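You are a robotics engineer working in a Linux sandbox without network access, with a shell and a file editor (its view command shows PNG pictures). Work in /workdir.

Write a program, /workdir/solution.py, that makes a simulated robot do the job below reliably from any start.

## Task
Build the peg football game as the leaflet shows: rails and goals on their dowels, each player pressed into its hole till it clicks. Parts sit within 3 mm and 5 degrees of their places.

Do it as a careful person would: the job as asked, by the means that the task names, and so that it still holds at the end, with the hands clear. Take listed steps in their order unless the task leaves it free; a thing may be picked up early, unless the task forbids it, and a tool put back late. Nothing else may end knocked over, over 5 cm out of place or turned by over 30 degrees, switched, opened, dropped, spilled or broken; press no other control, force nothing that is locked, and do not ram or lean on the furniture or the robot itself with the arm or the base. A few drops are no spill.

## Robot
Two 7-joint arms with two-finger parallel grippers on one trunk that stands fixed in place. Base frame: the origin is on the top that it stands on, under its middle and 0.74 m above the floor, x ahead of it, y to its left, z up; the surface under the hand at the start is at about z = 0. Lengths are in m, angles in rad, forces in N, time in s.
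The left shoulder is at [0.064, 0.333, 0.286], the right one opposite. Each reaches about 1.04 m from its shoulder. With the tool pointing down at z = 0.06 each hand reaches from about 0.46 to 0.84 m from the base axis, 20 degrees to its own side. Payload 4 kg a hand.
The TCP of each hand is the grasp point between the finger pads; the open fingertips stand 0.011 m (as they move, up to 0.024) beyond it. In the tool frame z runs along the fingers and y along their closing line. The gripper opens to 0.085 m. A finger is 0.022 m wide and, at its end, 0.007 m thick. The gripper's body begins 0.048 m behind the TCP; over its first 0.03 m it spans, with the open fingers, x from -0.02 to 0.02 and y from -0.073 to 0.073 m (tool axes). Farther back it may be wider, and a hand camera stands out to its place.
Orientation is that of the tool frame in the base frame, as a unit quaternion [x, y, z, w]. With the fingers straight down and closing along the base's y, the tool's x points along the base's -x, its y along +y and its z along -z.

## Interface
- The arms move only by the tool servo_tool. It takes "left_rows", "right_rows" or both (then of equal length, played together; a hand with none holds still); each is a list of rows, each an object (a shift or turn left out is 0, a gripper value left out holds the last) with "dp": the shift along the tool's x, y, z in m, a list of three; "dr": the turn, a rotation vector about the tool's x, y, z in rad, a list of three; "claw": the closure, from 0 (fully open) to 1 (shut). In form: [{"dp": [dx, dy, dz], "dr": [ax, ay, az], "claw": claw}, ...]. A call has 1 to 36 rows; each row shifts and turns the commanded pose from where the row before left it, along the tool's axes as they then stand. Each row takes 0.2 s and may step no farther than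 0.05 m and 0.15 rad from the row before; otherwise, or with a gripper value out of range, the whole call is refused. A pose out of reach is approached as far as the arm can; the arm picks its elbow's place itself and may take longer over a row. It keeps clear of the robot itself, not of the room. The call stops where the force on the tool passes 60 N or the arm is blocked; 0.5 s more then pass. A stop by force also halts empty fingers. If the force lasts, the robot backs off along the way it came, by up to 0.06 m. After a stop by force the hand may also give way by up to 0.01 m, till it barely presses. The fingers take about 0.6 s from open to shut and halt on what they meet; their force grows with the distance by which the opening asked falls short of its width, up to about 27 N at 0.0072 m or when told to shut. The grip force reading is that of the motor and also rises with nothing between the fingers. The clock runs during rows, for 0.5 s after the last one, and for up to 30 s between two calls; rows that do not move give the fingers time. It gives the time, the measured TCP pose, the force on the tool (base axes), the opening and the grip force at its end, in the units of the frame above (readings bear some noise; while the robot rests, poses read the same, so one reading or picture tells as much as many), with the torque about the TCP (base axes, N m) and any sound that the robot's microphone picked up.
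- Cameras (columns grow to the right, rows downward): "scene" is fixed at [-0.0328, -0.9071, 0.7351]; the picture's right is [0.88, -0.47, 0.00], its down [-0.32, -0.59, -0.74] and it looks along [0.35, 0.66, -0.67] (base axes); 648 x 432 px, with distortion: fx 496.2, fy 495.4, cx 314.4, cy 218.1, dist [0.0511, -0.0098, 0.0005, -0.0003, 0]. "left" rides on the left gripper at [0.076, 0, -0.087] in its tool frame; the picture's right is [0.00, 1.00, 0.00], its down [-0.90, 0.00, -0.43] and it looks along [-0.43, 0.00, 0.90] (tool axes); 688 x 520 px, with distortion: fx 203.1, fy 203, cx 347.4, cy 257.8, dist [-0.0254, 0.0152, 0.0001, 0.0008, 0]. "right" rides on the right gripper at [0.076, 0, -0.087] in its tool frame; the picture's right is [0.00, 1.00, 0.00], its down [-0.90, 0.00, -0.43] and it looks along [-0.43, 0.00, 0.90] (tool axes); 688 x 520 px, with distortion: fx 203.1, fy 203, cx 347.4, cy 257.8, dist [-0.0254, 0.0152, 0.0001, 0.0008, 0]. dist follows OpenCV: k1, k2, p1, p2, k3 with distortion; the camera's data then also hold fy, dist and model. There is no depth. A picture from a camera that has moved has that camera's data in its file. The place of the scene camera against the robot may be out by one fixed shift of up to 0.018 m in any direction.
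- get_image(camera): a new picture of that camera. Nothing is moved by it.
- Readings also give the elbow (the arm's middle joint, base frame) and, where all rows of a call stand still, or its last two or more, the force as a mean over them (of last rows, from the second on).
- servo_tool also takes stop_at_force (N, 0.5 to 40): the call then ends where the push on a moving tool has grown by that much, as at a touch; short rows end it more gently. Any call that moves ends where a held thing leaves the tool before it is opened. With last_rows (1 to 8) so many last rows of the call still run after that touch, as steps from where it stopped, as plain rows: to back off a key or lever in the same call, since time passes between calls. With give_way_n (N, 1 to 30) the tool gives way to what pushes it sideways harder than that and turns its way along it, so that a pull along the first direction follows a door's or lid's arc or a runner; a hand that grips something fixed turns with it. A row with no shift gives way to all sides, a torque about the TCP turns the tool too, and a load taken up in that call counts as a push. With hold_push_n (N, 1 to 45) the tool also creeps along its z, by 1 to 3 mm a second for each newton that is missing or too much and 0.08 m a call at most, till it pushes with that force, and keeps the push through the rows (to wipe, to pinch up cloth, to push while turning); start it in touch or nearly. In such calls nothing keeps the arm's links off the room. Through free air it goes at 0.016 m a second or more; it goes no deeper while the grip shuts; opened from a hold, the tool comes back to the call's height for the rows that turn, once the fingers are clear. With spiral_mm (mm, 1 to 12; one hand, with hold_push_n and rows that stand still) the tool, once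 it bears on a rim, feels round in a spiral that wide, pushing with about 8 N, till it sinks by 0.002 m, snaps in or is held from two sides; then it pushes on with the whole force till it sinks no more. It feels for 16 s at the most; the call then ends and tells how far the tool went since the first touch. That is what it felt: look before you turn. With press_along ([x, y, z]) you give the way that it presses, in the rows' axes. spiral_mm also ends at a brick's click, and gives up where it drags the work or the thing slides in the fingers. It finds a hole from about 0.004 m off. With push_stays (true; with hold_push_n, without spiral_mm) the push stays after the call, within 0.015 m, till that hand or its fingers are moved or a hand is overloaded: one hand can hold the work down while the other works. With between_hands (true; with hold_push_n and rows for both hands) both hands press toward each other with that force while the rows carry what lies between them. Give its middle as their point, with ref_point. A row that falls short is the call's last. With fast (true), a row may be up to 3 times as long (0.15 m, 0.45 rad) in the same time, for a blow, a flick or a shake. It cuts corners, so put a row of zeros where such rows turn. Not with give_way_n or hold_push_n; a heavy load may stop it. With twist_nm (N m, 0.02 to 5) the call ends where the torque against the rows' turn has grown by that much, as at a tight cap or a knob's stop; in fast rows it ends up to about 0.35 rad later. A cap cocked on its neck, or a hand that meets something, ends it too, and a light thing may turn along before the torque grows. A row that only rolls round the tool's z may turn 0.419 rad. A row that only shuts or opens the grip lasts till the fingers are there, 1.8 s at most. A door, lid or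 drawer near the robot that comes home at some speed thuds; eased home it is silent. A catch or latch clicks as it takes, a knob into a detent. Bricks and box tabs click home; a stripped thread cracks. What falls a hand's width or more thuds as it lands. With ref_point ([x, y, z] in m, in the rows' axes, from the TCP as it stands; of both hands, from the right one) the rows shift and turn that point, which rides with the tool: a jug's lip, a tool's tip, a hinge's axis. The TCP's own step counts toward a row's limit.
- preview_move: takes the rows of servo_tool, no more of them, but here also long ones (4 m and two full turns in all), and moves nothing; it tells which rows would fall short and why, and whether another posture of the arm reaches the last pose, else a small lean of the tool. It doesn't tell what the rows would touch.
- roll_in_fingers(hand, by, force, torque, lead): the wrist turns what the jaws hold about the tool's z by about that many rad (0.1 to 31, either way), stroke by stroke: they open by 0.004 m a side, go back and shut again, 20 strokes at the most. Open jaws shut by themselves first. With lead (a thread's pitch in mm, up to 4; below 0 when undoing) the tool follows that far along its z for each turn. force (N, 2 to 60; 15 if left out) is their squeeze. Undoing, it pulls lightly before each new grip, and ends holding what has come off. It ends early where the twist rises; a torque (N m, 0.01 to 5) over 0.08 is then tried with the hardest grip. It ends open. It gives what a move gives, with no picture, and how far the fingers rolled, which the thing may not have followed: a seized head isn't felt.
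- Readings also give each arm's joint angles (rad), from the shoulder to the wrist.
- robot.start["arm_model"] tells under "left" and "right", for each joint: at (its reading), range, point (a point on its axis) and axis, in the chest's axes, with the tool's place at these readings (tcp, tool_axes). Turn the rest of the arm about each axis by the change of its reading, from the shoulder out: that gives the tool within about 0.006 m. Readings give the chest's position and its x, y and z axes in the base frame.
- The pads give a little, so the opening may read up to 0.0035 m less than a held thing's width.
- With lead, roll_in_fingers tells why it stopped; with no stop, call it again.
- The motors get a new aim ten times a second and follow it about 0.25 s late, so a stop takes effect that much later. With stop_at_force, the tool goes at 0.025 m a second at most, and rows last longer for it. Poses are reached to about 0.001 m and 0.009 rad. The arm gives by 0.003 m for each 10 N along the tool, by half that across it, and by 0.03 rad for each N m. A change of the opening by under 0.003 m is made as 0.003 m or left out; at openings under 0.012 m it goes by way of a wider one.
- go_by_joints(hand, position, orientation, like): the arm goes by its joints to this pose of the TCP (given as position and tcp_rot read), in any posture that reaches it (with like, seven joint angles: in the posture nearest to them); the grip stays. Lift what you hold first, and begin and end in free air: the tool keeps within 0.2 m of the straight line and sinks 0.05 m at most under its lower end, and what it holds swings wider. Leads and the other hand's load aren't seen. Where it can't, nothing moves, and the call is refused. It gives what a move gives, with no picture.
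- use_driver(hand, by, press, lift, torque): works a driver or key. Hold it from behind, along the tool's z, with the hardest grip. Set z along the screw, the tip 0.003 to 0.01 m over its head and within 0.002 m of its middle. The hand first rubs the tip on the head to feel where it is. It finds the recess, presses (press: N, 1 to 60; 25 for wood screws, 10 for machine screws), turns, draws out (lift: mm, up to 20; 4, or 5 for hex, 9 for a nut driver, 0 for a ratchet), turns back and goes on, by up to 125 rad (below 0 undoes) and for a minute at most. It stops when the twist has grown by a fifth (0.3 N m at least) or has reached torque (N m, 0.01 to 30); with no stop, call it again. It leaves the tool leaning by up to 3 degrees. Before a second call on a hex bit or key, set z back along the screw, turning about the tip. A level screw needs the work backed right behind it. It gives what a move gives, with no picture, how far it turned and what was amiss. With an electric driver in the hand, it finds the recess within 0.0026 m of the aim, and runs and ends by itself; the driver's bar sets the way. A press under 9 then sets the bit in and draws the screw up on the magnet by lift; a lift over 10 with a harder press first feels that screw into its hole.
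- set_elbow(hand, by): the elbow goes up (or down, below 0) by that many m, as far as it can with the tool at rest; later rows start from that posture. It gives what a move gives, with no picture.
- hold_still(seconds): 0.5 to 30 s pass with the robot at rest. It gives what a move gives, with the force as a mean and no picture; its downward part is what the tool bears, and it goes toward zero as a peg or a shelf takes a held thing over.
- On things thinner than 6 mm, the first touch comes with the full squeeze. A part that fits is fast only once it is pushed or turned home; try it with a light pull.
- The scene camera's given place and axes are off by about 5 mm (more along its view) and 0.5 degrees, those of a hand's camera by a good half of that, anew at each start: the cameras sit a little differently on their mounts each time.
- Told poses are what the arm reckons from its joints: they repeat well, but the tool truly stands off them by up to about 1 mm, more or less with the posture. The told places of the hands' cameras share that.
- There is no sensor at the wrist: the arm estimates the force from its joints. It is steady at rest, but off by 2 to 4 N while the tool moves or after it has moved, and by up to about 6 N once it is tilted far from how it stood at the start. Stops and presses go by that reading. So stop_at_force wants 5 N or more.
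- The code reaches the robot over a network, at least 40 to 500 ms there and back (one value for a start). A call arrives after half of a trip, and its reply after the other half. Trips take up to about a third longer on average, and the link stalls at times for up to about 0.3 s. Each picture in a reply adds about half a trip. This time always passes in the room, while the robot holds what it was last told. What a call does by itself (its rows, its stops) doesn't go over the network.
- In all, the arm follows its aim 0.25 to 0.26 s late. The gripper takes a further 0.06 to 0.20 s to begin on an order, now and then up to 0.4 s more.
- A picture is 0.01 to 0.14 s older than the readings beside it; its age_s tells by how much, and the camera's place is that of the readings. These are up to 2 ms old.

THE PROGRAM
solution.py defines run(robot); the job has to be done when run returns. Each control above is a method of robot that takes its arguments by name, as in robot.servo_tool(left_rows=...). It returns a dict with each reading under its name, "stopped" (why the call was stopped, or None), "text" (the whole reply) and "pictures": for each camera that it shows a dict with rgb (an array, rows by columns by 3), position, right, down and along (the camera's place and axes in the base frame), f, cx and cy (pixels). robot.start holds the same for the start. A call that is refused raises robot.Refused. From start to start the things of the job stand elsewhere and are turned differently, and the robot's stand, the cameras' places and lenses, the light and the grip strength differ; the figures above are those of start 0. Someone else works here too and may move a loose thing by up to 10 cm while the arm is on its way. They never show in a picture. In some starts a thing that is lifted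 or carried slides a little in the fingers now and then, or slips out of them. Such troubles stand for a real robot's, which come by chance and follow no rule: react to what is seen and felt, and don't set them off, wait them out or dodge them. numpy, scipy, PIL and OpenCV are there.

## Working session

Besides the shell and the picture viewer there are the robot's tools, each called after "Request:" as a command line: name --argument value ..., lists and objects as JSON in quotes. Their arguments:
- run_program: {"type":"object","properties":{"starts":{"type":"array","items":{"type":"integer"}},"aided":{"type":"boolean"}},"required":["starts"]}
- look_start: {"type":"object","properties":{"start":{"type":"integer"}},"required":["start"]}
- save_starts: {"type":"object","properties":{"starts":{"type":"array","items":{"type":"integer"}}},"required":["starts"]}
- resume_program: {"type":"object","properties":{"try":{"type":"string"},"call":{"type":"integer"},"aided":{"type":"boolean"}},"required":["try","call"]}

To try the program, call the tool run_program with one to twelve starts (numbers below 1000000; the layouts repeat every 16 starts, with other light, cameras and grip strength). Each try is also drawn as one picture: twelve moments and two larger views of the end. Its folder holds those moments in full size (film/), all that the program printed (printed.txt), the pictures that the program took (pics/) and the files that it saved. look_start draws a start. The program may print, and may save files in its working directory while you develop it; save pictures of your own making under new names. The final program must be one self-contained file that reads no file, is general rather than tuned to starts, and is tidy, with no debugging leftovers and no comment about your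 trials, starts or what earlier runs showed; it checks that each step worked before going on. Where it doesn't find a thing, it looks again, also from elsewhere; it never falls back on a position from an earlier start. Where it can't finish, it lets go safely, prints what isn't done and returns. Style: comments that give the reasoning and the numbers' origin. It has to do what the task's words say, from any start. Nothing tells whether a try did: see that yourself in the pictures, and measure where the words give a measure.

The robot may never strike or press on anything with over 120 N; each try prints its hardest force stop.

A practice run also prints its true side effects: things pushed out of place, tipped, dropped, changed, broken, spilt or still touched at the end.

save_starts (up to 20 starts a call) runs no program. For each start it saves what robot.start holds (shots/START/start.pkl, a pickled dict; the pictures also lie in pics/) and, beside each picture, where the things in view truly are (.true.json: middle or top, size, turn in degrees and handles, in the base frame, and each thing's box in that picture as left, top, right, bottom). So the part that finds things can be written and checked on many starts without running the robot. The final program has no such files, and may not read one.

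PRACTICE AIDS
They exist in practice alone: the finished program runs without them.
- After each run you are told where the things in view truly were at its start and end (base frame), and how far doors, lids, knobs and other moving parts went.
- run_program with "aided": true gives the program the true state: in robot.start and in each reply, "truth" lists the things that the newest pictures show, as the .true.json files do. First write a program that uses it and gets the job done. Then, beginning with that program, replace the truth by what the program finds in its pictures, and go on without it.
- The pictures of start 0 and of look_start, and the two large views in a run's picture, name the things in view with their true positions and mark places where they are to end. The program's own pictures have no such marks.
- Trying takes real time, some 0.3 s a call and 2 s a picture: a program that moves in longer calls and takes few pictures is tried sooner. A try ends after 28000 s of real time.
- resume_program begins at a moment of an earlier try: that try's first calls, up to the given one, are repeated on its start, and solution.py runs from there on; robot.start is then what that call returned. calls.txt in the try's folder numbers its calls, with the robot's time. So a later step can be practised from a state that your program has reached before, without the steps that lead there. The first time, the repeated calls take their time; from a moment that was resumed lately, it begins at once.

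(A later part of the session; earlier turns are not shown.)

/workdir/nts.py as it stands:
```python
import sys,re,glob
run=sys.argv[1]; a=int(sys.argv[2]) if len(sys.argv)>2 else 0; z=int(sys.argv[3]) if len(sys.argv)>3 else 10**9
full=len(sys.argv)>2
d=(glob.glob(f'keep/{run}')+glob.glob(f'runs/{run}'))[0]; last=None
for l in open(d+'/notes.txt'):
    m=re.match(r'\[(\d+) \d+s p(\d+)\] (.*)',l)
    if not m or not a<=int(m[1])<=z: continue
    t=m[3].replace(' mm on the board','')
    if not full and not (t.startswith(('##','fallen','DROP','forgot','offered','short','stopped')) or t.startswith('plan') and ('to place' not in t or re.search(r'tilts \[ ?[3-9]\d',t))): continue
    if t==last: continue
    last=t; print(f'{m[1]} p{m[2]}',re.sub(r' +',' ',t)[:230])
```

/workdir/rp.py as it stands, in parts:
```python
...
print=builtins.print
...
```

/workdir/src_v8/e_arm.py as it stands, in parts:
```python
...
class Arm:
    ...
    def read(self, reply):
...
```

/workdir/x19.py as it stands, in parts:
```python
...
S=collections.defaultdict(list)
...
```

```bash
cd /workdir && python3 nts.py 025_start119 350 640 | cut -c1-200
```

```text
353 p72 stage 1 [-0.11 0.24 6.39] [ 0.9 0.7 -2.7] False [-0.28, 0.09, 0.22]
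358 p72 press 5 [[-0.2, 0.1, 2.7, 8.8], [-0.1, -0.1, 1.3, 9.2]] True
361 p72 plan the goal at (-137.5, 0) right 4.54 [ 437.3 -509.95 4.99] grip ((0, 0, 30), 64, True) 0.08 tilts [20. 20.] headings [-180. -103.] to place
364 p73 confirm [-1.11 -0.52 -0. ] 0.88 138
366 p74 confirm [ 0.34 0.09 -0. ] 0.87 132
368 p75 confirm [-0.2 -0.09 -0. ] 0.95 135
368 p75 ## the goal at (-137.5, 0): the goal faces the other way
369 p75 plan the goal at (-137.5, 0) right 7.83 [ 436.33 -510.47 4.99] grip ((0, 0, 30), 64, True) 0.08 tilts [20. 20.] headings [ -0. -103.] to place
372 p76 confirm [-0.04 0.14 0. ] 0.99 120
374 p77 confirm [-0.08 0.19 -0. ] 0.85 131
376 p78 both [-0.13 -0.12 0.53] 0.86 0.75 109 [ 436.14 -510.35 5.64] [-0.13 -0.1 -0. ]
377 p78 gripped 63.9 [-0.1 -0.3 0.3] [-10.73 0.56 32.87]
380 p79 in hand [0.25 0.07 0. ] [-0. 0.03 -0.03] 0.82 79 63.9 
382 p80 in hand [-0.21 -0.01 0.04] [-0. 0.05 -0.01] 0.84 79 63.9 
385 p80 stage 1 [ 0. -0.57 0.68] [ 0. -0.1 0.2] False [-0.22, -0.11, 0.09]
388 p80 pressing pose right [0. 8.] 0.49
391 p80 pressed [0.66 0.16 1.31] [-0.5 0.7 1.4] False
393 p80 plan the goal at (137.5, 0) right 0.32 [ 376.08 -510.12 4.63] grip ((0, 0, 30), 64, True) 0.08 tilts [0. 0.] headings [-0. 77.] to place
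396 p81 confirm [ 0.12 -0.09 0. ] 1.0 118
398 p82 confirm [-0.18 -0.1 0. ] 0.99 134
400 p83 both [-0.03 -0.1 -0.23] 0.95 0.9 125 [ 376.16 -510.38 4.67] [-0.07 -0.06 -0. ]
401 p83 gripped 63.9 [0.3 0.3 0.2] [ 0.43 -0.36 31.62]
404 p84 in hand [-0.05 0.16 0.07] [0.02 0.62 0. ] 0.86 102 63.9 
406 p85 in hand [-0.36 -0.1 0.07] [0.04 0.26 0.04] 0.98 93 63.9 
412 p85 stage 1 [ 0.24 0.11 -0.38] [0.7 1.6 0. ] False [-0.3, -0.17, 0.2]
415 p85 pressing pose right [75. 0.] 0.01
418 p85 pressed [ 0.75 -0.28 -0.21] [0.7 0.4 0.6] False
420 p85 plan the end rail at (-158, 0) right 1.21 [329.98 32.79 4.82] grip ((70, 0, 13), 14, True) 0.028 tilts [0. 0.] headings [ -0. -13.] to place
423 p86 confirm [ 0.1 -0.03 -0. ] 1.0 114
425 p87 confirm [-0.62 0.07 0. ] 1.0 69
427 p88 both [ 0. 0. -0.] 0.99 1.0 57 [329.91 32.8 5.31] [-0.17 0.07 -0. ]
428 p88 gripped 13.899999999999999 [-0.1 0.6 -0.6] [-69.36 0.31 27.19]
431 p89 in hand [-0.01 -0.05 -0.18] [-0. 0.09 -0.02] 0.94 35 13.899999999999999 
433 p90 in hand [-0.02 -0.32 -1.18] [ 0. -1.08 -0.26] 0.89 37 13.899999999999999 
435 p91 in hand [-0.02 0.27 -0.95] [-0. -0.93 0.26] 1.0 35 13.899999999999999 
441 p91 stage 1 [ 0.07 -0.33 0.43] [ 0.7 0. -0.2] False [-0.13, -0.14, 0.15]
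444 p91 pressing pose right [345. 0.] 0.0
447 p91 pressed [ 0.6 -0.05 0.02] [0.2 1. 0. ] False
449 p91 pressing pose right [345. 30.] 2.2
452 p91 pressed [ 0.08 0.65 -0.58] [-0.2 1. 0.4] False
454 p91 plan the end rail at (158, 0) right 1.18 [329.51 85.29 5.04] grip ((-62, 0, 13), 14, True) 0.028 tilts [8. 8.] headings [ 0. -13.] to place
457 p92 confirm [ 0.3 -0.03 0. ] 1.0 67
459 p93 confirm [-0.03 0.06 -0. ] 1.0 77
461 p94 both [ 0.01 -0.16 -0.07] 1.0 1.0 73 [329.77 85.14 4.93] [ 0.02 -0.03 -0. ]
463 p94 gripped 13.899999999999999 [ 0.7 -0.4 -1.8] [64.05 -0.29 18.48]
466 p95 in hand [0. 0.18 0.16] [-0. -0.4 0.18] 0.98 54 13.899999999999999 
468 p96 in hand [0.01 0.25 0.01] [-0. -0.31 0.02] 0.86 57 13.899999999999999 
470 p97 in hand [-0. -0.55 0.13] [ 0. -0.27 -0.06] 0.96 53 13.899999999999999 
474 p97 stage 1 [ 0.08 -0.12 0.06] [-0.2 -0.8 -0.8] False [-0.03, -0.16, 0.11]
477 p97 pressing pose right [345. 0.] 0.04
480 p97 pressed [-0.57 0.93 0.08] [-1. 1.2 0.3] False
482 p97 pressing pose right [345. 0.] 0.06
485 p97 pressed [ 0.03 -0.73 0.08] [-0.1 0.3 0. ] False
487 p97 plan the side rail at (0, -103) right 0.09 [321.83 133.93 5.22] grip ((0, 0, 13), 14, True) 0.028 tilts [0. 0.] headings [-0. 77.] to place
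490 p98 confirm [ 7.83 -0.22 0. ] 0.95 99
492 p99 confirm [0.24 0.03 0. ] 1.0 90
494 p100 both [-0.15 0.1 -0.1 ] 0.95 0.97 72 [329.73 133.82 5.43] [-0.05 0.08 -0. ]
496 p100 gripped 13.899999999999999 [-0.8 -0.8 -0.8] [ 0.43 -0.04 27.47]
499 p101 in hand [ 0.03 -0.02 0.31] [-0. -0.09 -0.01] 0.94 50 13.899999999999999 
501 p102 in hand [-0.04 -0.11 -0.99] [-0. 0.12 -0.04] 0.84 50 13.899999999999999 
503 p103 in hand [-0.05 0.03 -0.92] [ 0. -0.5 0.13] 0.68 50 13.899999999999999 
509 p103 stage 1 [-0.21 0.2 0.67] [ 0.4 0. -1. ] False [-0.15, 0.05, 0.23]
512 p103 pressing pose right [75. 0.] 0.07
515 p103 pressed [1.24 0.5 0.03] [-1.3 -0.1 -0.3] False
517 p103 pressing pose right [75. 0.] 0.02
520 p103 pressed [-1.02 -1.01 0.03] [-1. -0.7 0.7] False
522 p103 plan the side rail at (0, 103) right 0.3 [330.02 181.7 5.24] grip ((0, 0, 13), 14, True) 0.028 tilts [15. 15.] headings [-0. 77.] to place
525 p104 confirm [-0.17 0.29 -0. ] 1.0 105
527 p105 confirm [ 0.11 0.08 -0. ] 0.98 123
529 p106 both [ 0.04 -0.18 0.33] 0.95 0.9 84 [330.25 181.87 5.4 ] [ 0.02 -0.06 -0. ]
531 p106 gripped 13.899999999999999 [-0.2 0. -1. ] [ 3.67 -0.16 28.53]
534 p107 in hand [ 0.01 -0.14 -0.09] [ 0. -0.35 -0.01] 0.81 68 13.899999999999999 
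536 p108 in hand [ 0.02 0.13 -0.15] [ 0. -0.4 -0.06] 0.83 65 13.899999999999999 
538 p109 in hand [ 0. -0.09 0.35] [ 0. -0.25 -0.04] 0.78 65 13.899999999999999 
543 p109 settled 1.72
544 p109 stage 1 [ 0.62 0.53 14.2 ] [0.7 0.2 0.2] False [0.07, -0.08, 0.18]
546 p110 in hand [ 0.03 -0.09 0.93] [ 0. -1.47 -0.05] 0.84 67 13.899999999999999 
552 p110 stage 1 [0.06 0.85 9.65] [ 0.4 0.6 -1.6] False [-0.12, -0.16, -0.08]
554 p111 in hand [-0.07 0.16 0.76] [-0. -1.26 -0.01] 0.69 64 13.899999999999999 
558 p111 stage 1 [0.04 0.77 9.63] [-0.2 1.2 -0.3] False [-0.26, -0.2, 0.08]
559 p111 spiral stopped in row 3 (right hand): it sank and bears again, or is held from two sides; the commanded pose is now the measured one None
559 p111 after spiral [-2.16 1.47 -0.47]
562 p111 pressing pose right [45. 30.] 2.29
565 p111 pressed [ 0.87 -0.66 -0.05] [-0.1 -0.7 0.5] False
567 p111 pressing pose right [45. 0.] 0.0
570 p111 pressed [-0.38 0.53 -0.06] [0. 0.1 1. ] False
574 p112 inspect 0.88/67/0.5 0.96/67/0.8 0.94/67/0.6 0.87/67/0.5 0.89/36/0.1 0.87/67/0.3 0.81/67/0.4 1.00/36/0.1 0.73/67/0.4 0.87/67/0.2 0.84/67/0.3 0.70/67/0.5 0.88/122/0.2 0.75/146/0.4 0.41/102/1.3 
577 p113 inspect 0.33/116/1.4
580 p114 inspect 0.44/84/0.6
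581 p114 pressing pose right [60. 0.] 0.2
584 p114 pressed [ 0.98 -0.76 2.51] [1.9 0.1 0.7] False
586 p114 pressing pose right [15. 30.] 2.28
589 p114 pressed [ 0.25 0.85 11.42] [-1.1 0.5 2.2] False
590 p114 ## the end rail at (-158, 0): it does not sit on its place
599 p117 fallen? end rail 0.88 348 [ 251.65 -355.16 48.09] -78 176
599 p117 tray orange [ 324. -509.] [210. 298.] 90.0
599 p117 tray teal [182. 14.] [41. 36.] 71.6
600 p117 plan the end rail at (-158, 0) right 1.77 [ 250.67 -354.2 28.14] grip ((55, 0, 13), 14, True) 0.028 tilts [25. 22.] headings [-11. -12.] to place
603 p118 confirm [-0.14 -0.24 0. ] 0.95 65
605 p119 confirm [0.15 0.68 0. ] 0.86 118
605 p119 refit [ 250.94 -353.69 28.75] 4.4
608 p120 both [ 0.04 -0.01 -0.22] 0.88 0.87 105 [ 250.98 -353.7 28.53] [ 0.4 0.03 -0. ]
610 p120 gripped 13.899999999999999 [-0.4 0.3 -0.5] [-45.84 0.14 50.36]
613 p121 in hand [-0.02 0.08 -0.1 ] [-0. -0.6 -0. ] 0.92 93 13.899999999999999 
615 p122 in hand [-0. -0.21 -0.32] [ 0. -0.52 0.09] 0.89 93 13.899999999999999 
617 p123 in hand [-0.01 0.11 -0.03] [-0. -0.58 -0.04] 0.92 92 13.899999999999999 
623 p123 stage 1 [ 0.24 -0.3 -0.5 ] [ 0. -0.7 0.1] False [-0.04, -0.18, 0.0]
626 p123 pressing pose right [345. 0.] 0.01
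629 p123 pressed [ 0.82 -0.38 -0.18] [ 0.3 0.9 -0.1] False
631 p123 pressing pose right [345. 30.] 2.2
634 p123 pressed [-0.43 0.18 -1.17] [-0.4 0.5 2.3] False
```

```bash
cd /workdir && python3 pp.py 025_start109 104 105 109 141 142 144 && cat src/a_head.py | sed -n 1,80p
```

```text
"""Builds the peg football game: red players, blue players, goals, end rails, side rails.

Every part goes through the same cycle: find it with a hand camera, pick the hand and grip that
reach both the part and its place, measure part and board in one picture just over the place,
feel it in, press it home and look whether it sits. Lengths are in m, angles in rad, forces in N.
"""
import collections
import copy
import itertools

import cv2
import numpy as np
from scipy.optimize import least_squares
from scipy.spatial.transform import Rotation

MM = 0.001
UP = np.array([0.0, 0.0, 1.0])
DOWN = np.diag([1.0, -1.0, -1.0, 1.0])             # turns a frame so that its z points down

# ------------------------------------------------------------------------------------------------
# The game. Sizes are measured on close pictures of the parts. The board's frame lies in the middle
# of its top, x toward the blue end.
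# ------------------------------------------------------------------------------------------------
BOARD_HALF = np.array([165, 110]) * MM
BOARD_TOP = 22 * MM                                # over the table
TRAY_FLOOR, TRAY_RIM = 4 * MM, 14 * MM
TRAYS = {"orange": (208, 295), "teal": (220, 320)}         # their sizes in mm
RACK_TOP = 15 * MM                                 # the block in which the players stand
RACK_RIM = 17 * MM                                 # it reaches this far beyond the outer ones
PITCH_HALF = np.array([147.6, 92.7]) * MM          # middles of the white lines
BOX_FRONT, BOX_HALF, CIRCLE = 88 * MM, 49.2 * MM, 27.3 * MM
ENGAGE = 10 * MM                                   # length of a player's peg and of a dowel

# The leaflet's steps 2 to 6 in their order, places as in its view from above: part, x and y in mm,
# turn. A goal's own x points to its net, which faces away from the pitch.
STEPS = [
    ("red player", [(-105, 0, 0), (-65, 55, 0), (-45, 0, 0), (-65, -55, 0), (20, -55, 0), (65, 55, 0)]),
    ("blue player", [(105, 0, 0), (65, -55, 0), (45, 0, 0), (20, 55, 0), (-20, 55, 0), (-20, -55, 0)]),
    ("goal", [(-137.5, 0, np.pi), (137.5, 0, 0)]),
    ("end rail", [(-158, 0, np.pi / 2), (158, 0, np.pi / 2)]),
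    ("side rail", [(0, -103, 0), (0, 103, 0)]),
]

# ------------------------------------------------------------------------------------------------
# The hand (from the robot's data sheet; the fingertips' reach from touching the board)
# ------------------------------------------------------------------------------------------------
FULL_GAP = 85.2 * MM
FINGER_HALF = 11 * MM


def tip_reach(gap):
    """How far the fingertips stand beyond the TCP: the linkage draws them back as they open."""
    return np.interp(gap / MM, [0, 15, 32, 50, 65, 76, 85], [22.8, 22.8, 22.0, 20.1, 17.1, 14.0, 10.0]) * MM


def hand_boxes(gap, stroke=0.0):
    """The hand as boxes (low and high corner, tool axes): the body, and each finger's pad with its
    `stroke` inward, backing and linkage. Their sizes are read off their outline in the hand's picture."""
    g, tip = gap / 2, tip_reach(gap)
    boxes = [((-0.022, -0.075, -0.08), (0.022, 0.075, -0.046))]
    for inner, outer, half, back, front in ((-0.0004 - stroke, 0.009, 0.0118, -0.02, tip + 0.0007),
                                            (0.003, 0.017, 0.012, -0.02, tip - 0.01),
                                            (-0.002, 0.045, 0.02, -0.05, tip - 0.036)):
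        boxes += [((-half, g + inner, back), (half, g + outer, front)),
                  ((-half, -g - outer, back), (half, -g - inner, front))]
    return np.array(boxes)


class Trouble(Exception):
    """A step did not work out; the caller looks again and starts it anew."""


# ------------------------------------------------------------------------------------------------
# Poses are 4 x 4 matrices
# ------------------------------------------------------------------------------------------------
def pose(p=(0, 0, 0), turn=(0, 0, 0)):
    T = np.eye(4)
    T[:3, :3] = Rotation.from_rotvec(turn).as_matrix()
    T[:3, 3] = p
    return T
```

View /workdir/v/a.png

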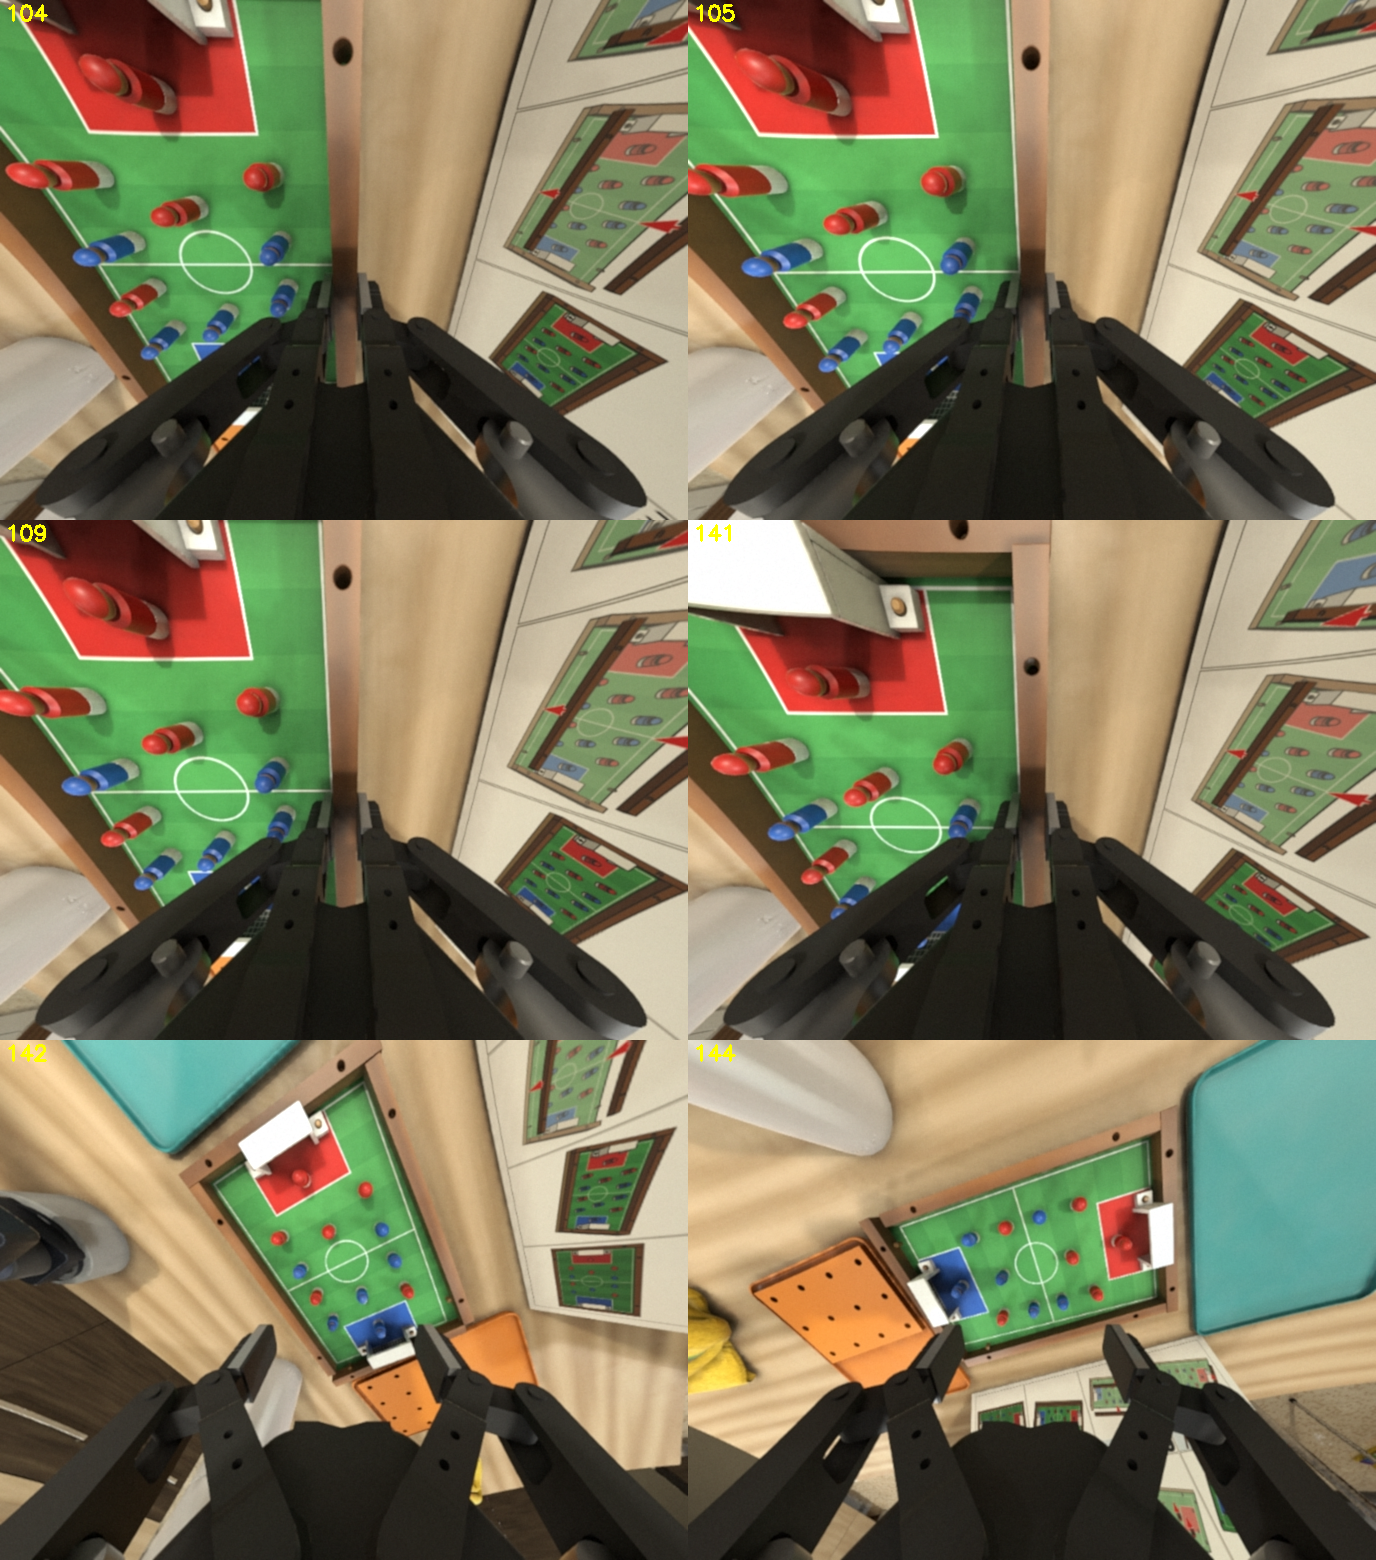

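```bash
cd /workdir && cat x19.py; cat src/z_dev.py; cat lg.py; cat x20.py | head -50
```

```text
import glob,re,collections,sys
S=collections.defaultdict(list)
for d in sorted(glob.glob('keep/01[89]*')+glob.glob('keep/02*')):
    try: L=open(d+'/notes.txt').read().splitlines()
    except: continue
    cur=None
    for l in L:
        l=re.sub(' +',' ',l).replace('[ ','[')
        m=re.search(r'^\[(\d+).*plan the (.*?) at (\(.*?\)) mm on the board (\w+) .*grip \(\((.*?)\).*tilts \[(.*?)\] headings \[(.*?)\] to (\w*)',l)
        if m:
            cur=dict(run=d[5:],call=m[1],part=m[2],at=m[3],hand=m[4],grip=m[5],tilt=m[6].split()[0],head=m[7],n=0,sp=0,ih=[],h=[])
            S[m[2].split()[-1] if 'player' in m[2] else m[2]].append(cur)
        elif cur and 'stage 1' in l: cur['n']+=1; cur['h'].append(re.search(r'stage 1 \[(.*?)\]',l)[1].split()[2])
        elif cur and 'after spiral' in l: cur['sp']+=1; cur['h'].append('S'+l.split('spiral')[1])
        elif cur and 'in hand' in l: cur['ih'].append(l.split('in hand')[1])
for k,v in S.items():
    v=[c for c in v if c['n']]
    print(k,len(v),sorted(collections.Counter(c['n'] for c in v).items()),'spirals',sum(c['sp'] for c in v))
    for c in v:
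        if c['n']>(1 if k!='side rail' else 2) and (k!='player' or c['sp']): print('   ',c['run'],c['call'],c['at'],c['hand'],c['grip'],c['tilt'],c['head'],c['h'])
print(collections.Counter((c['tilt'],c['n']>1) for c in S['goal'] if c['n']))


import pickle, time
np.set_printoptions(suppress=True, precision=2, linewidth=200)
CLOCK = [0, 0.0, 0]
trace = []
SNAPS = []
np.set_printoptions(legacy='1.25')


import io, builtins
NOTES = io.StringIO()


def note(*a):
    builtins.print(f"[{CLOCK[0]} {CLOCK[1]:.0f}s p{CLOCK[2]}]", *a, file=NOTES)


def print(*a):
    note("##", *a); builtins.print(f"[{CLOCK[0]}]", str(a[0])[:170])


class Log:
    def __init__(s, robot):
        s._r = robot; s.start = robot.start; s.Refused = robot.Refused; s.items = [('start', {}, s._strip(robot.start))]

    def _strip(s, r):
        r = dict(r); r['pictures'] = {c: {k: v for k, v in p.items() if k != 'rgb'} for c, p in r.get('pictures', {}).items()}
        return r

    def __getattr__(s, n):
        f = getattr(s._r, n)

        def g(**k):
            r = f(**k); s.items.append((n, k, s._strip(r))); CLOCK[0] += 1; CLOCK[1] = r.get('time_s', CLOCK[1]); CLOCK[2] += n == 'get_image'
            if r.get('heard') and r['heard'] != 'snap': note('HEARD', r['heard'])
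            return r
        return g

    def save(s):
        pickle.dump(s.items, open('log.pkl', 'wb'))
        pickle.dump(SNAPS, open('snaps.pkl', 'wb'))
        open('notes.txt', 'w').write(NOTES.getvalue())


DROPS = __DROPS__


def hook(b):
    if not DROPS: return
    rng = np.random.default_rng(int(abs(b.robot.start['pictures']['scene']['f']) * 1000) % 100000)
    P = b.scene.places; todo = [P[int(rng.choice(c))] for c in DROPS]; put = b.put

    def dropping(place, seat):
        if place not in todo: return put(place, seat)
        todo.remove(place); arm, part = b.arm, b.load
        end = shifted(b.scene.board @ seat @ inv(part.held), 0.02 * UP)
        way = arm.route(arm.aim, end, arm.roll)[0]; u = rng.random(); wide = min(FULL_GAP, part.grip.width + 0.02)
        if u < 0.15: way = [arm.raised(arm.aim, rng.uniform(0.07, 0.125))]
        elif u < 0.9: way = way[:max(2, int(len(way) * rng.uniform(0.1, 0.95)))]
        else: way = way[:-1] + [shifted(end, rng.uniform(0, 0.06) * UP)]
        if len(way) > 3 and u < 0.9:
            arm.go(way[:-3]); rows = rows_between(arm.aim, way[-3:]); rows[1]['claw'] = float(1 - wide / FULL_GAP)
            arm.read(b.robot.servo_tool(**{arm.name + '_rows': rows})); arm.aim = way[-1]
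        else:
            arm.go(way); arm.set_gap(wide)
        arm.go([arm.raised(arm.aim, 0.125)]); arm.set_gap(0)
        raise Trouble("PRACTICE DROP")

    def build():
        for step in b.scene.steps:
            for place in step:
                for _ in range(ATTEMPTS):
                    if not place.done: b.attempt(place.name, b.fill, place)
        return False
    b.put, b.build = dropping, build


def snapshot(sc, views, shapes):
    SNAPS.append(dict(p=CLOCK[2], n=len(views), call=CLOCK[0], shapes=[s.name for s in shapes], board=sc.board, filled=[p.filled for p in sc.places],
                      loose=[(p.shape.name, p.T, p.stray, p.faced) for p in sc.loose], homes=[(s.name, T) for s, T in sc.homes], trays=dict(sc.trays), tried=list(sc.tried)))


NUDGES = __NUDGES__


def nudging(b):
    if not NUDGES: return
    rng = np.random.default_rng(1 + int(abs(b.robot.start['pictures']['scene']['f']) * 1000) % 100000)
    sc = b.scene; todo = [sc.places[i] for i in NUDGES]; carry = b.carry

    def moved_first(place):
        if place in todo and sc.parts(place.shape):
            todo.remove(place); part = sc.parts(place.shape)[rng.integers(len(sc.parts(place.shape)))]; old = part.T; trays = dict(sc.trays); shape = part.shape
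            sc.note_trays(list(b.overviews(part.middle))); room = sc.room(part); sc.trays = trays; found = []

            def space(T):
                B = balls_of(shape, T)
                if room.ground(B[:, :3], 4 * MM).max() > 6 * MM or room.ground(B[:, :3], 0).min() < 2 * MM: return -1
                return (beyond_boxes(apply(inv(T), room.balls[:, :3]), shape.boxes) - room.balls[:, 3]).min()
            for _ in range(60):
                yaw = rng.uniform(-np.pi, np.pi) if shape.sort == 'goal' else yaw_of(old) + np.pi / 2 * rng.choice([-1, 1]) + rng.uniform(-1, 1) * (0.8 if shape.name == 'end rail' else 0.04)
                d = flat(0, 0, 0, yaw)[:3, 0]; k = 0
                while k < 110 and space(shifted(old, k * MM * d)) > 0: k += 1
                k -= rng.uniform(1, 11)
                if 20 < k < 100:
                    top = apply(old, shape.height * UP); h = yaw_of(old)
                    for arm, turn, lean in itertools.product(b.arms, (0, np.pi), PUSH_LEANS[:1] if shape.sort == 'goal' else PUSH_LEANS):
                        push = Push(part, flat(*top, h + turn) @ pose((-np.sign(lean) * FINGER_HALF, 0, 0)), lean, yaw, 0, True)
                        found.append((pose_costs(arm, room, np.array([old, shifted(old, k * MM * d)]) @ push.tool, 0).max(), arm, push, k * MM * d))
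                    if min(f[0] for f in found) < 20: break
            if found and min(f[0] for f in found) < 20:
                _, arm, part.grip, move = min(found, key=lambda f: f[0]); b.calibrate(arm); n = len(b.losses)
                try: b.shove(part, Way(0, shifted(old, move)))
                except Trouble as t: print("PRACTICE NUDGE", shape.name, move / MM, t)
                del b.losses[n:]; b.sought = None; part.T = old
                if part not in sc.loose: sc.loose.append(part)
        return carry(place)
    b.carry = moved_first
import pickle,sys,glob,numpy as np
np.set_printoptions(suppress=True,precision=3,linewidth=220)
d=(glob.glob(f'runs/{sys.argv[1]}')+glob.glob(f'runs/{sys.argv[1]}*'))[0]; L=pickle.load(open(d+'/log.pkl','rb'))
for i in range(int(sys.argv[2]),min(int(sys.argv[3])+1,len(L))):
    n,k,r=L[i]
    h='left' if ('left_rows' in k or k.get('camera')=='left' or k.get('hand')=='left') else 'right'
    if n=='servo_tool': print(i,h[0],len(k[h+'_rows']),{a:b for a,b in k.items() if 'rows' not in a},r['time_s'],np.array(r[h+'_position']),'F',r[h+'_contact_force'],'gap',r[h+'_finger_gap'],np.array(r[h+'_joint angles']),r.get('heard') or '',(r['stopped'] or '')[:80], r['text'][:int(sys.argv[4])] if len(sys.argv)>4 else '')
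    else: print(i,n,r['text'][:150].replace('\n',' ') if n!='get_image' else '')
exec(open('rp.py').read())
import os
def cases(kind):
    out=[]
    for d in sorted(glob.glob('keep/01[89]*')+glob.glob('keep/02*')):
        cur=None
        for l in open(d+'/notes.txt').read().splitlines():
            l=re.sub(' +',' ',l).replace('[ ','[')
            m=re.search(r'^\[(\d+).*plan the (.*?) at (\(.*?\)) mm on the board (\w+) .*grip \(\((.*?)\).*tilts \[(.*?)\] headings \[(.*?)\] to (\S*)',l)
            if '] plan ' in l: cur=None
            if m and kind in m[2] and m[8]=='place':
                cur=dict(run=d[5:],call=int(m[1]),part=m[2],tilt=float(m[6].split()[1]),P=[],old=[],st=[]); out.append(cur)
            elif cur and '] gripped' in l: cur['off']=np.array(re.findall(r'\[(.*?)\]',l)[-1].split(),float)
            elif cur and '] in hand' in l: cur['P'].append(int(re.search(r' p(\d+)\]',l)[1])); cur['old'].append(l.split('in hand')[1])
            elif cur and ('] stage 1' in l or 'after spiral' in l): cur['st'].append(re.findall(r'\[(.*?)\]',l)[1])
            elif cur and '##' in l: cur=None
    return [c for c in out if c['P'] and 'off' in c]
def load(kind):
    f=f'cache/inhand_{kind}.pkl'
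    if not os.path.exists(f):
        C=cases(kind); R=None
        for c in C:
            if R is None or not R.d.endswith(c['run']): R=Run(c['run'])
            c['V']=[]
            for p in c['P']:
                i,h,r,last=R.P[p-1]; v=R.view(p); c['V'].append((R.F[p-1],dict(r['pictures'][h]),R.mount[h],v.tool,v.gap))
        pickle.dump(C,open(f,'wb'))
    return pickle.load(open(f,'rb'))
def views(c):
    return [View(dict(pic,rgb=cv2.imread(f)[...,::-1]),M,T,g) for f,pic,M,T,g in c['V']]
def held0(c):
    shape=SHAPES[c['part']]; lean=np.radians(c['tilt'])*(-1 if c['tilt'] in (10,20) or c['tilt']==30 and c['off'][0]<0 else 1)
    g=Grip((0,0,30),16,64,80,0,lean) if shape.sort=='goal' else Grip((0,0,13),9,15,30,0,lean)
    H=inv(g.tool); H[0,3],H[2,3]=c['off'][0]*MM,c['off'][2]*MM
    return shape,H
if __name__=='__main__':
    C=load('goal'); print(len(C)); ims=[]
    for c in C:
        if (c['run'],c['call']) in [('018_start53',390),('018_start62',463),('018_start63',384),('024_start99',371),('024_start101',396),('024_start103',339)]:
            shape,H=held0(c)
            for v in views(c)[:2]:
                T=v.tool@H; pads=apply(inv(H),(0,0,0.012)); res=[]
                for pitch in (-12,-9,-6,-3,0,3,6):
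                    poses=[T@about(pads,pose(-s*UP,(0,np.radians(pitch),0))) for s in steps(-1,14,1)*MM]
                    b=seek([v],shape,poses,(0.4*MM,0.4*MM,3*MM,0.005,0.03,0.005),2); ch=inv(T)@b.T
                    res.append((b.share,b)); print(c['run'],pitch,(ch[:3,3]/MM).round(1),np.degrees(turn_of(ch))[1].round(1),round(b.share,2),b.count, edge_scores(v,shape,np.array(poses)).max().round(2),edge_scores(v,shape,b.T[None]).round(2))
                print()
            ims.append(draw(v,shape,max(res,key=lambda r:r[0])[1].T,(100,70),3,label=c['run']))
    sheet(ims)
```

```bash
cd /workdir && cat rp.py; python3 - <<'E'
exec(open('x19.py').read().split('for k,v in S.items()')[0])
for c in S['side rail']:
    if c['n']: print(c['run'],c['call'],c['at'],c['hand'][0],c['grip'].split(',')[0],c['tilt'],c['head'],' '.join(c['h']))
E
```

```text
import glob,pickle,json,sys,re
__DROPS__=__NUDGES__=[]
exec(''.join(open(f).read() for f in sorted(glob.glob('src/[a-z]_*.py'))))
print=builtins.print
note=lambda *a:None
NM={'short end rail':'end rail','long side rail':'side rail'}
class Run:
    def __init__(s,run):
        s.d=d=(glob.glob(f'keep/{run}')+glob.glob(f'runs/{run}')+glob.glob(f'keep/{run}*')+glob.glob(f'runs/{run}*'))[0]; s.L=L=pickle.load(open(d+'/log.pkl','rb'))
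        s.F=[f for f in sorted(glob.glob(d+'/pics/*.png'),key=lambda f:int(f.split('/')[-1].split('_')[0])) if not f.split('/')[-1].startswith('000_')]
        s.mounts=[(int(m[0]),pose(np.array(m[1].split(),float)*MM,np.radians(np.array(m[2].split(),float)))) for m in re.findall(r'\[(\d+) \d+s p\d+\] mount \[(.*?)\] \[(.*?)\]',open((glob.glob(d+'/notes.txt')+[d+'/printed.txt'])[0]).read())]
        s.P=[]; last=L[0][2]; s.mount={'left':np.eye(4),'right':np.eye(4)}
        for i,(n,k,r) in enumerate(L):
            if 'right_position' in r: last=r
            if n=='get_image': s.P.append((i,k['camera'],r,last))
            for c,M in s.mounts:
                if c==i: s.mount[s.P[-1][1]]=M
    def view(s,p):
        i,h,r,last=s.P[p-1]; pic=dict(r['pictures'][h]); pic['rgb']=cv2.imread(s.F[p-1])[...,::-1]
        if h=='scene': return View(pic)
        T=pose(last[h+'_position'],Rotation.from_quat(last[h+'_tcp_rot']).as_rotvec())
        return View(pic,s.mount[h],T,last[h+'_finger_gap'])
    def truth(s,p,kind=''):
        return [t for t in s.P[p-1][2].get('truth',[]) if kind in NM.get(t['name'],t['name'])]
def draw(view,shape,T,half=40,scale=5,reach=1.5,at=None,label=''):
    pts,al=shape.contour(apply(inv(T),view.eye),T[2,:3]); pts,al=apply(T,pts),al@T[:3,:3].T
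    c=np.round(view.project(T[:3,3]+0.015*UP) if at is None else at).astype(int)
    hx,hy=(half,half) if np.isscalar(half) else half
    im=cv2.getRectSubPix(view.rgb,(2*hx+1,2*hy+1),(float(c[0]),float(c[1]))); im=cv2.resize(np.clip(255*(im/255)**0.7,0,255).astype(np.uint8),None,fx=scale,fy=scale,interpolation=cv2.INTER_CUBIC)[...,::-1].copy()
    seen=view.sees(pts)
    if seen.any():
      good,uv,n=shape.measure(view,pts[seen],al[seen],reach); pr=view.project(pts[seen])
      for p,u,g in zip(pr,uv,good):
        ok=g and norm(p-u)<0.9
        cv2.circle(im,tuple(np.round((p-c+(hx,hy)+0.5)*scale-0.5).astype(int).tolist()),1,(0,255,0) if ok else (255,0,255),-1)
    cv2.putText(im,label,(4,16),0,0.5,(0,255,255),1)
    return im
def sheet(ims,name='v/a.png'):
    n=max(1,min(len(ims),1400//ims[0].shape[1])); ims=list(ims)
    while len(ims)%n: ims.append(ims[0]*0)
    cv2.imwrite(name,np.vstack([np.hstack(ims[k:k+n]) for k in range(0,len(ims),n)]))
018_start52 474 (0, -103) r 0 15. 0. 93. 14.97 15.19 0.31
018_start52 521 (0, 103) r 0 8. 0. 93. 14.83 0.34
018_start53 487 (0, -103) r 0 0. -2. 4. 14.07 14.67 10.18 10.7 S [1.04 0.05 -0.2 ]
018_start53 540 (0, 103) r 0 8. -2. 4. 15.06 -0.24
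018_start54 473 (0, -103) r 0 15. 4. 92. 14.48 9.82 9.75 S [0.29 -0.76 -0.15]
018_start54 522 (0, 103) r 0 8. 4. 92. 14.63 14.56 9.67 9.99 S [-0.32 0.98 -0.51]
018_start55 530 (0, -103) r 0 0. -0. 77. 14.24 14.47 10.05 10.28 S [0.12 1.11 -0.52]
018_start55 580 (0, 103) r 0 15. -0. 77. 15.05 1.02
018_start56 519 (0, -103) r 0 22. 1. 95. 0.5
018_start56 554 (0, 103) r 0 0. 1. 95. 16.25 16.33 1.57
018_start57 499 (0, -103) r 0 0. 0. -8. -0.27
018_start57 532 (0, 103) r 0 8. 0. -8. 13.85 14.8 10.08 9.97 S [0.97 0.15 -0.63]
018_start58 469 (0, -103) l 0 0. -4. -3. 0.83
018_start58 502 (0, 103) l 0 8. -4. -3. 15.05 15.67 0.77
018_start59 538 (0, -103) l 0 8. -0. 1. 13.93 14.19 -0.5
018_start59 585 (0, 103) l 0 0. -0. 1. 10.31 11.58 0.33
018_start60 491 (0, -103) r 0 15. -1. 94. 0.26
018_start60 525 (0, 103) r 0 8. -0. 94. 0.94
018_start61 465 (0, -103) r 0 15. -0. 88. 0.34
018_start61 500 (0, 103) r 0 0. -0. 88. 15.09 0.45
018_start62 569 (0, -103) r 0 15. -0. 91. 13.79 14.14 9.27 9.63 S [0.32 0.83 -0.67]
018_start62 627 (0, 103) r 0 0. -0. 91. 13.9 8.89 -0.62
018_start63 482 (0, -103) r 0 22. -0. 97. 15.24 0.92
018_start63 522 (0, 103) r 0 0. -0. 97. 15.39 0.8
019_start64 599 (0, -103) r 0 0. -0. 98. 14.82 15.34 0.33
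019_start64 646 (0, 103) r 0 22. -0. 98. 19.78 14.33 -0.82
019_start65 719 (0, -103) r 0 15. -30. 83. 12.19 12.2 7.84 7.7 S [2.24 0.04 6.8 ]
019_start65 791 (0, -103) r -30 20. 143. 8. 12.98 12.58 12.64 12.59 12.34 12.51 S [0.77 1.83 11.71] 12.03 S [0.84 2.87 11.13] 11. S [-1.08 1.06 10.5 ]
019_start65 906 (0, -103) l 0 0. -0. -97. -1.14
019_start65 960 (0, 103) r 70 30. -96. -97. 19.12 18.41 11.75 10.39 10.4 S [0.43 2.25 -0.9 ]
019_start66 569 (0, -103) r 0 15. -2. 89. 14.97 12.08 10.22 4.98 S [0.96 3.89 -1.52]
019_start66 652 (0, 103) r 0 1. 5. 89. 13.84 14.35 -0.46
019_start67 674 (0, -103) r 0 22. 2. 93. -0.38
019_start67 708 (0, 103) r 0 0. 2. 93. 14.28 13.5 14.11 13.01 14.87 15.08 S [0.12 2.36 -0.32]
019_start68 620 (0, -103) r 0 15. -0. 93. 14.72 14.76 0.38
019_start68 665 (0, 103) r 0 8. -0. 93. 0.3
019_start69 567 (0, -103) r 0 0. -2. 4. 16.18 16.2 1.39
019_start69 640 (0, 103) r 30 1. -2. 4. 14.83 15.87 11.75 14.68 10.25 9.96 S [3.01 -4.25 -0.84]
019_start70 697 (0, -103) r 0 15. 4. 91. 14.36 2.55
019_start70 738 (0, 103) r 0 8. 4. 91. 14.12 15.85 0.66
019_start71 682 (0, -103) r 0 0. -0. 77. 14.38 12.09 0.4
019_start71 729 (0, 103) r 0 15. -0. 77. 14.95 15.28 0.32
019_start72 680 (0, -103) r 0 22. 1. 95. 0.18
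019_start72 715 (0, 103) r 0 0. 1. 95. 15.61 15.96 1.03
019_start73 608 (0, -103) r 0 0. -0. -9. 0.55
019_start73 666 (0, 103) r 30 8. -0. -9. 13.04 3.49 1.69
019_start74 717 (0, -103) l 0 0. -4. -3. 15.36 15.76 2.65
019_start74 767 (0, 103) l 0 8. -4. -2. -1.35
019_start75 543 (0, -103) l 0 8. 0. 2. -0.02
023_start76 734 (0, -103) l 0 0. -1. -85. 15.69 15.85 0.89
023_start76 780 (0, 103) l 0 0. -0. -85. 14.69 11.82 0.37
023_start77 709 (0, -103) l 0 4. -0. -92. 16.07 15.9 0.72
023_start77 771 (0, 103) l -30 9. 3. -92. 13.11 13.28 -0.54
023_start78 809 (0, -103) l 0 0. -1. -89. 16.06 15.85 0.62
023_start78 870 (0, 103) l -30 15. -2. -89. 13.52 13.19 12.9 16.32 2.2
023_start79 767 (0, -103) l -30 0. 0. -83. 15.07 9.85 9.59 S [-1.24 1.62 -1.11]
023_start79 809 (0, 103) l 0 0. -1. -83. 14.63 14.98 4.82 6.96 S [0.94 -0.85 -0.44]
023_start81 714 (0, -103) l 0 2. -9. -97. 0.25
023_start81 751 (0, 103) l 0 0. -0. -97. 13.49 12.26 14.04 11.81 10.22 10.18 S [-0.85 -0.98 -0.92]
023_start83 629 (0, -103) r 0 22. 0. 93. 14.69 15.2 0.31
023_start83 675 (0, 103) r 30 0. -9. 93. 8.81 8.65 S [-0.8 -0.52 -0.35]
023_start85 657 (0, -103) l 70 1. -7. 3. -0.32
023_start85 720 (0, 103) l 0 1. 0. 3. 15.05 0.91
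023_start90 647 (0, -103) l 0 8. 8. -2. -0.35
023_start90 677 (0, 103) l 30 0. -4. -2. 12.48 10.87 -0.71
023_start91 671 (0, -103) l 30 22. -5. 2. -0.14
023_start91 703 (0, 103) l 0 0. -0. 2. 14.68 4.45 -0.15
024_start100 525 (0, -103) r 0 15. 0. 94. 14.79 15.44 -0.16
024_start100 571 (0, 103) r 0 8. 0. 92. 1.83
024_start101 521 (0, -103) r 0 0. -2. 4. -0.38
024_start101 556 (0, 103) r 0 8. -2. 4. 15.62 0.95
024_start102 529 (0, -103) r 0 15. 4. 92. 0.22
024_start102 562 (0, 103) r 0 8. 4. 92. 1.2
024_start103 456 (0, -103) r 0 0. -0. 77. 15.08 0.18
024_start103 497 (0, 103) r 0 15. -0. 77. -0.24
024_start104 488 (0, -103) r 0 22. 1. 95. 15.26 14.73 -0.16
024_start104 533 (0, 103) r 0 0. 1. 95. -0.43
024_start105 493 (0, -103) r 0 0. -0. -9. 15.21 15.23 1.
024_start105 540 (0, 103) r 0 8. -0. -9. 0.88
024_start106 525 (0, -103) l 0 0. -4. -3. 0.22
024_start106 560 (0, 103) l 0 8. -4. -3. 14.35 14.65 -0.44
024_start107 534 (0, -103) l 0 8. -0. 2. -0.24
024_start107 568 (0, 103) l 30 0. -0. 1. -0.1
024_start96 478 (0, -103) r 0 8. -0. 98. 1.53
024_start96 514 (0, 103) r 0 22. -0. 98. 14.92 5.23 -0.63
024_start97 480 (0, -103) r 0 15. 0. 84. 14.69 14.82 -0.09
024_start97 528 (0, 103) r 0 0. 0. 84. 14.65 15.7 0.23
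024_start98 483 (0, -103) r 0 15. -2. 91. 14.26 14.11 9.28 9.14 S [-0.41 0.97 -0.66]
024_start98 541 (0, 103) r 0 0. -2. 91. 15.86 16.13 1.42
024_start99 472 (0, -103) r 0 22. 3. 93. 0.13
024_start99 504 (0, 103) r 0 0. 3. 93. 0.48
025_start108 452 (0, -103) r 0 15. 0. 95. -0.05
025_start108 484 (0, 103) r 0 8. 0. 95. 1.19
025_start109 451 (0, -103) r 0 15. -0. 88. 0.29
025_start109 487 (0, 103) r 0 0. -0. 88. 11.43 12.5 11.6 11.87 14.26 15.73 S [-0.38 -3.35 11.13] 12.22 S [-0.64 -0.66 10.32] 11.57 S [-2.36 -1.48 9.67]
025_start109 589 (0, 103) r 0 0. -1. 87. 16.42 16.01 11.59 12.77 15.63 15.69 S [-2.32 -1.91 10.99] 15.27 S [-1.22 -3.75 10.37] 12.58 S [-8.82 -0.43 8.08]
025_start109 677 (0, 103) r 30 0. -1. 87. 13.86 14.23 12.57 13.85 7.82 7.66 S [0.5 -0.64 7.16] 7.22 S [3.78 -0.62 -1.18]
025_start110 479 (0, -103) r 30 8. -0. 91. 15.33 9.24 -0.78
025_start110 527 (0, 103) r 30 0. -0. 91. 15.69 10.47 0.25
025_start111 451 (0, -103) r 0 22. 0. 97. -0.02
025_start111 487 (0, 103) r 0 0. 0. 97. 14.46 14.76 1.95
025_start112 481 (0, -103) r 0 8. 0. 99. 0.41
025_start112 516 (0, 103) r 0 22. 0. 98. 15.62 16.78 1.89
025_start113 479 (0, -103) r 0 15. -0. 83. 14.52 0.04
025_start113 518 (0, 103) r 0 0. 0. 83. 0.24
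025_start114 460 (0, -103) r 0 15. -2. 90. -0.64
025_start114 492 (0, 103) r 0 0. -2. 90. 11.47 0.75
025_start115 551 (0, -103) r 0 22. 2. 93. -0.32
025_start115 585 (0, 103) r 0 0. 2. 93. 0.79
025_start116 478 (0, -103) r 0 15. -0. 93. -0.03
025_start116 511 (0, 103) r 0 8. -0. 93. 15. 15.02 0.07
025_start117 550 (0, -103) r 0 0. -2. 4. 14.08 10.8 13.17 9.98 S [-3.56 -2.61 -0.82]
025_start117 604 (0, 103) r 0 8. -2. 4. 9.69 10.18 S [-1.49 -0.49 -2.62]
025_start118 490 (0, -103) r 0 15. 4. 91. 14.31 -0.19
025_start118 530 (0, 103) r 0 0. 4. 91. 14.42 0.22
025_start119 487 (0, -103) r 0 0. -0. 77. 0.67
025_start119 522 (0, 103) r 0 15. -0. 77. 14.2 9.65 9.63 S [-2.16 1.47 -0.47]
```

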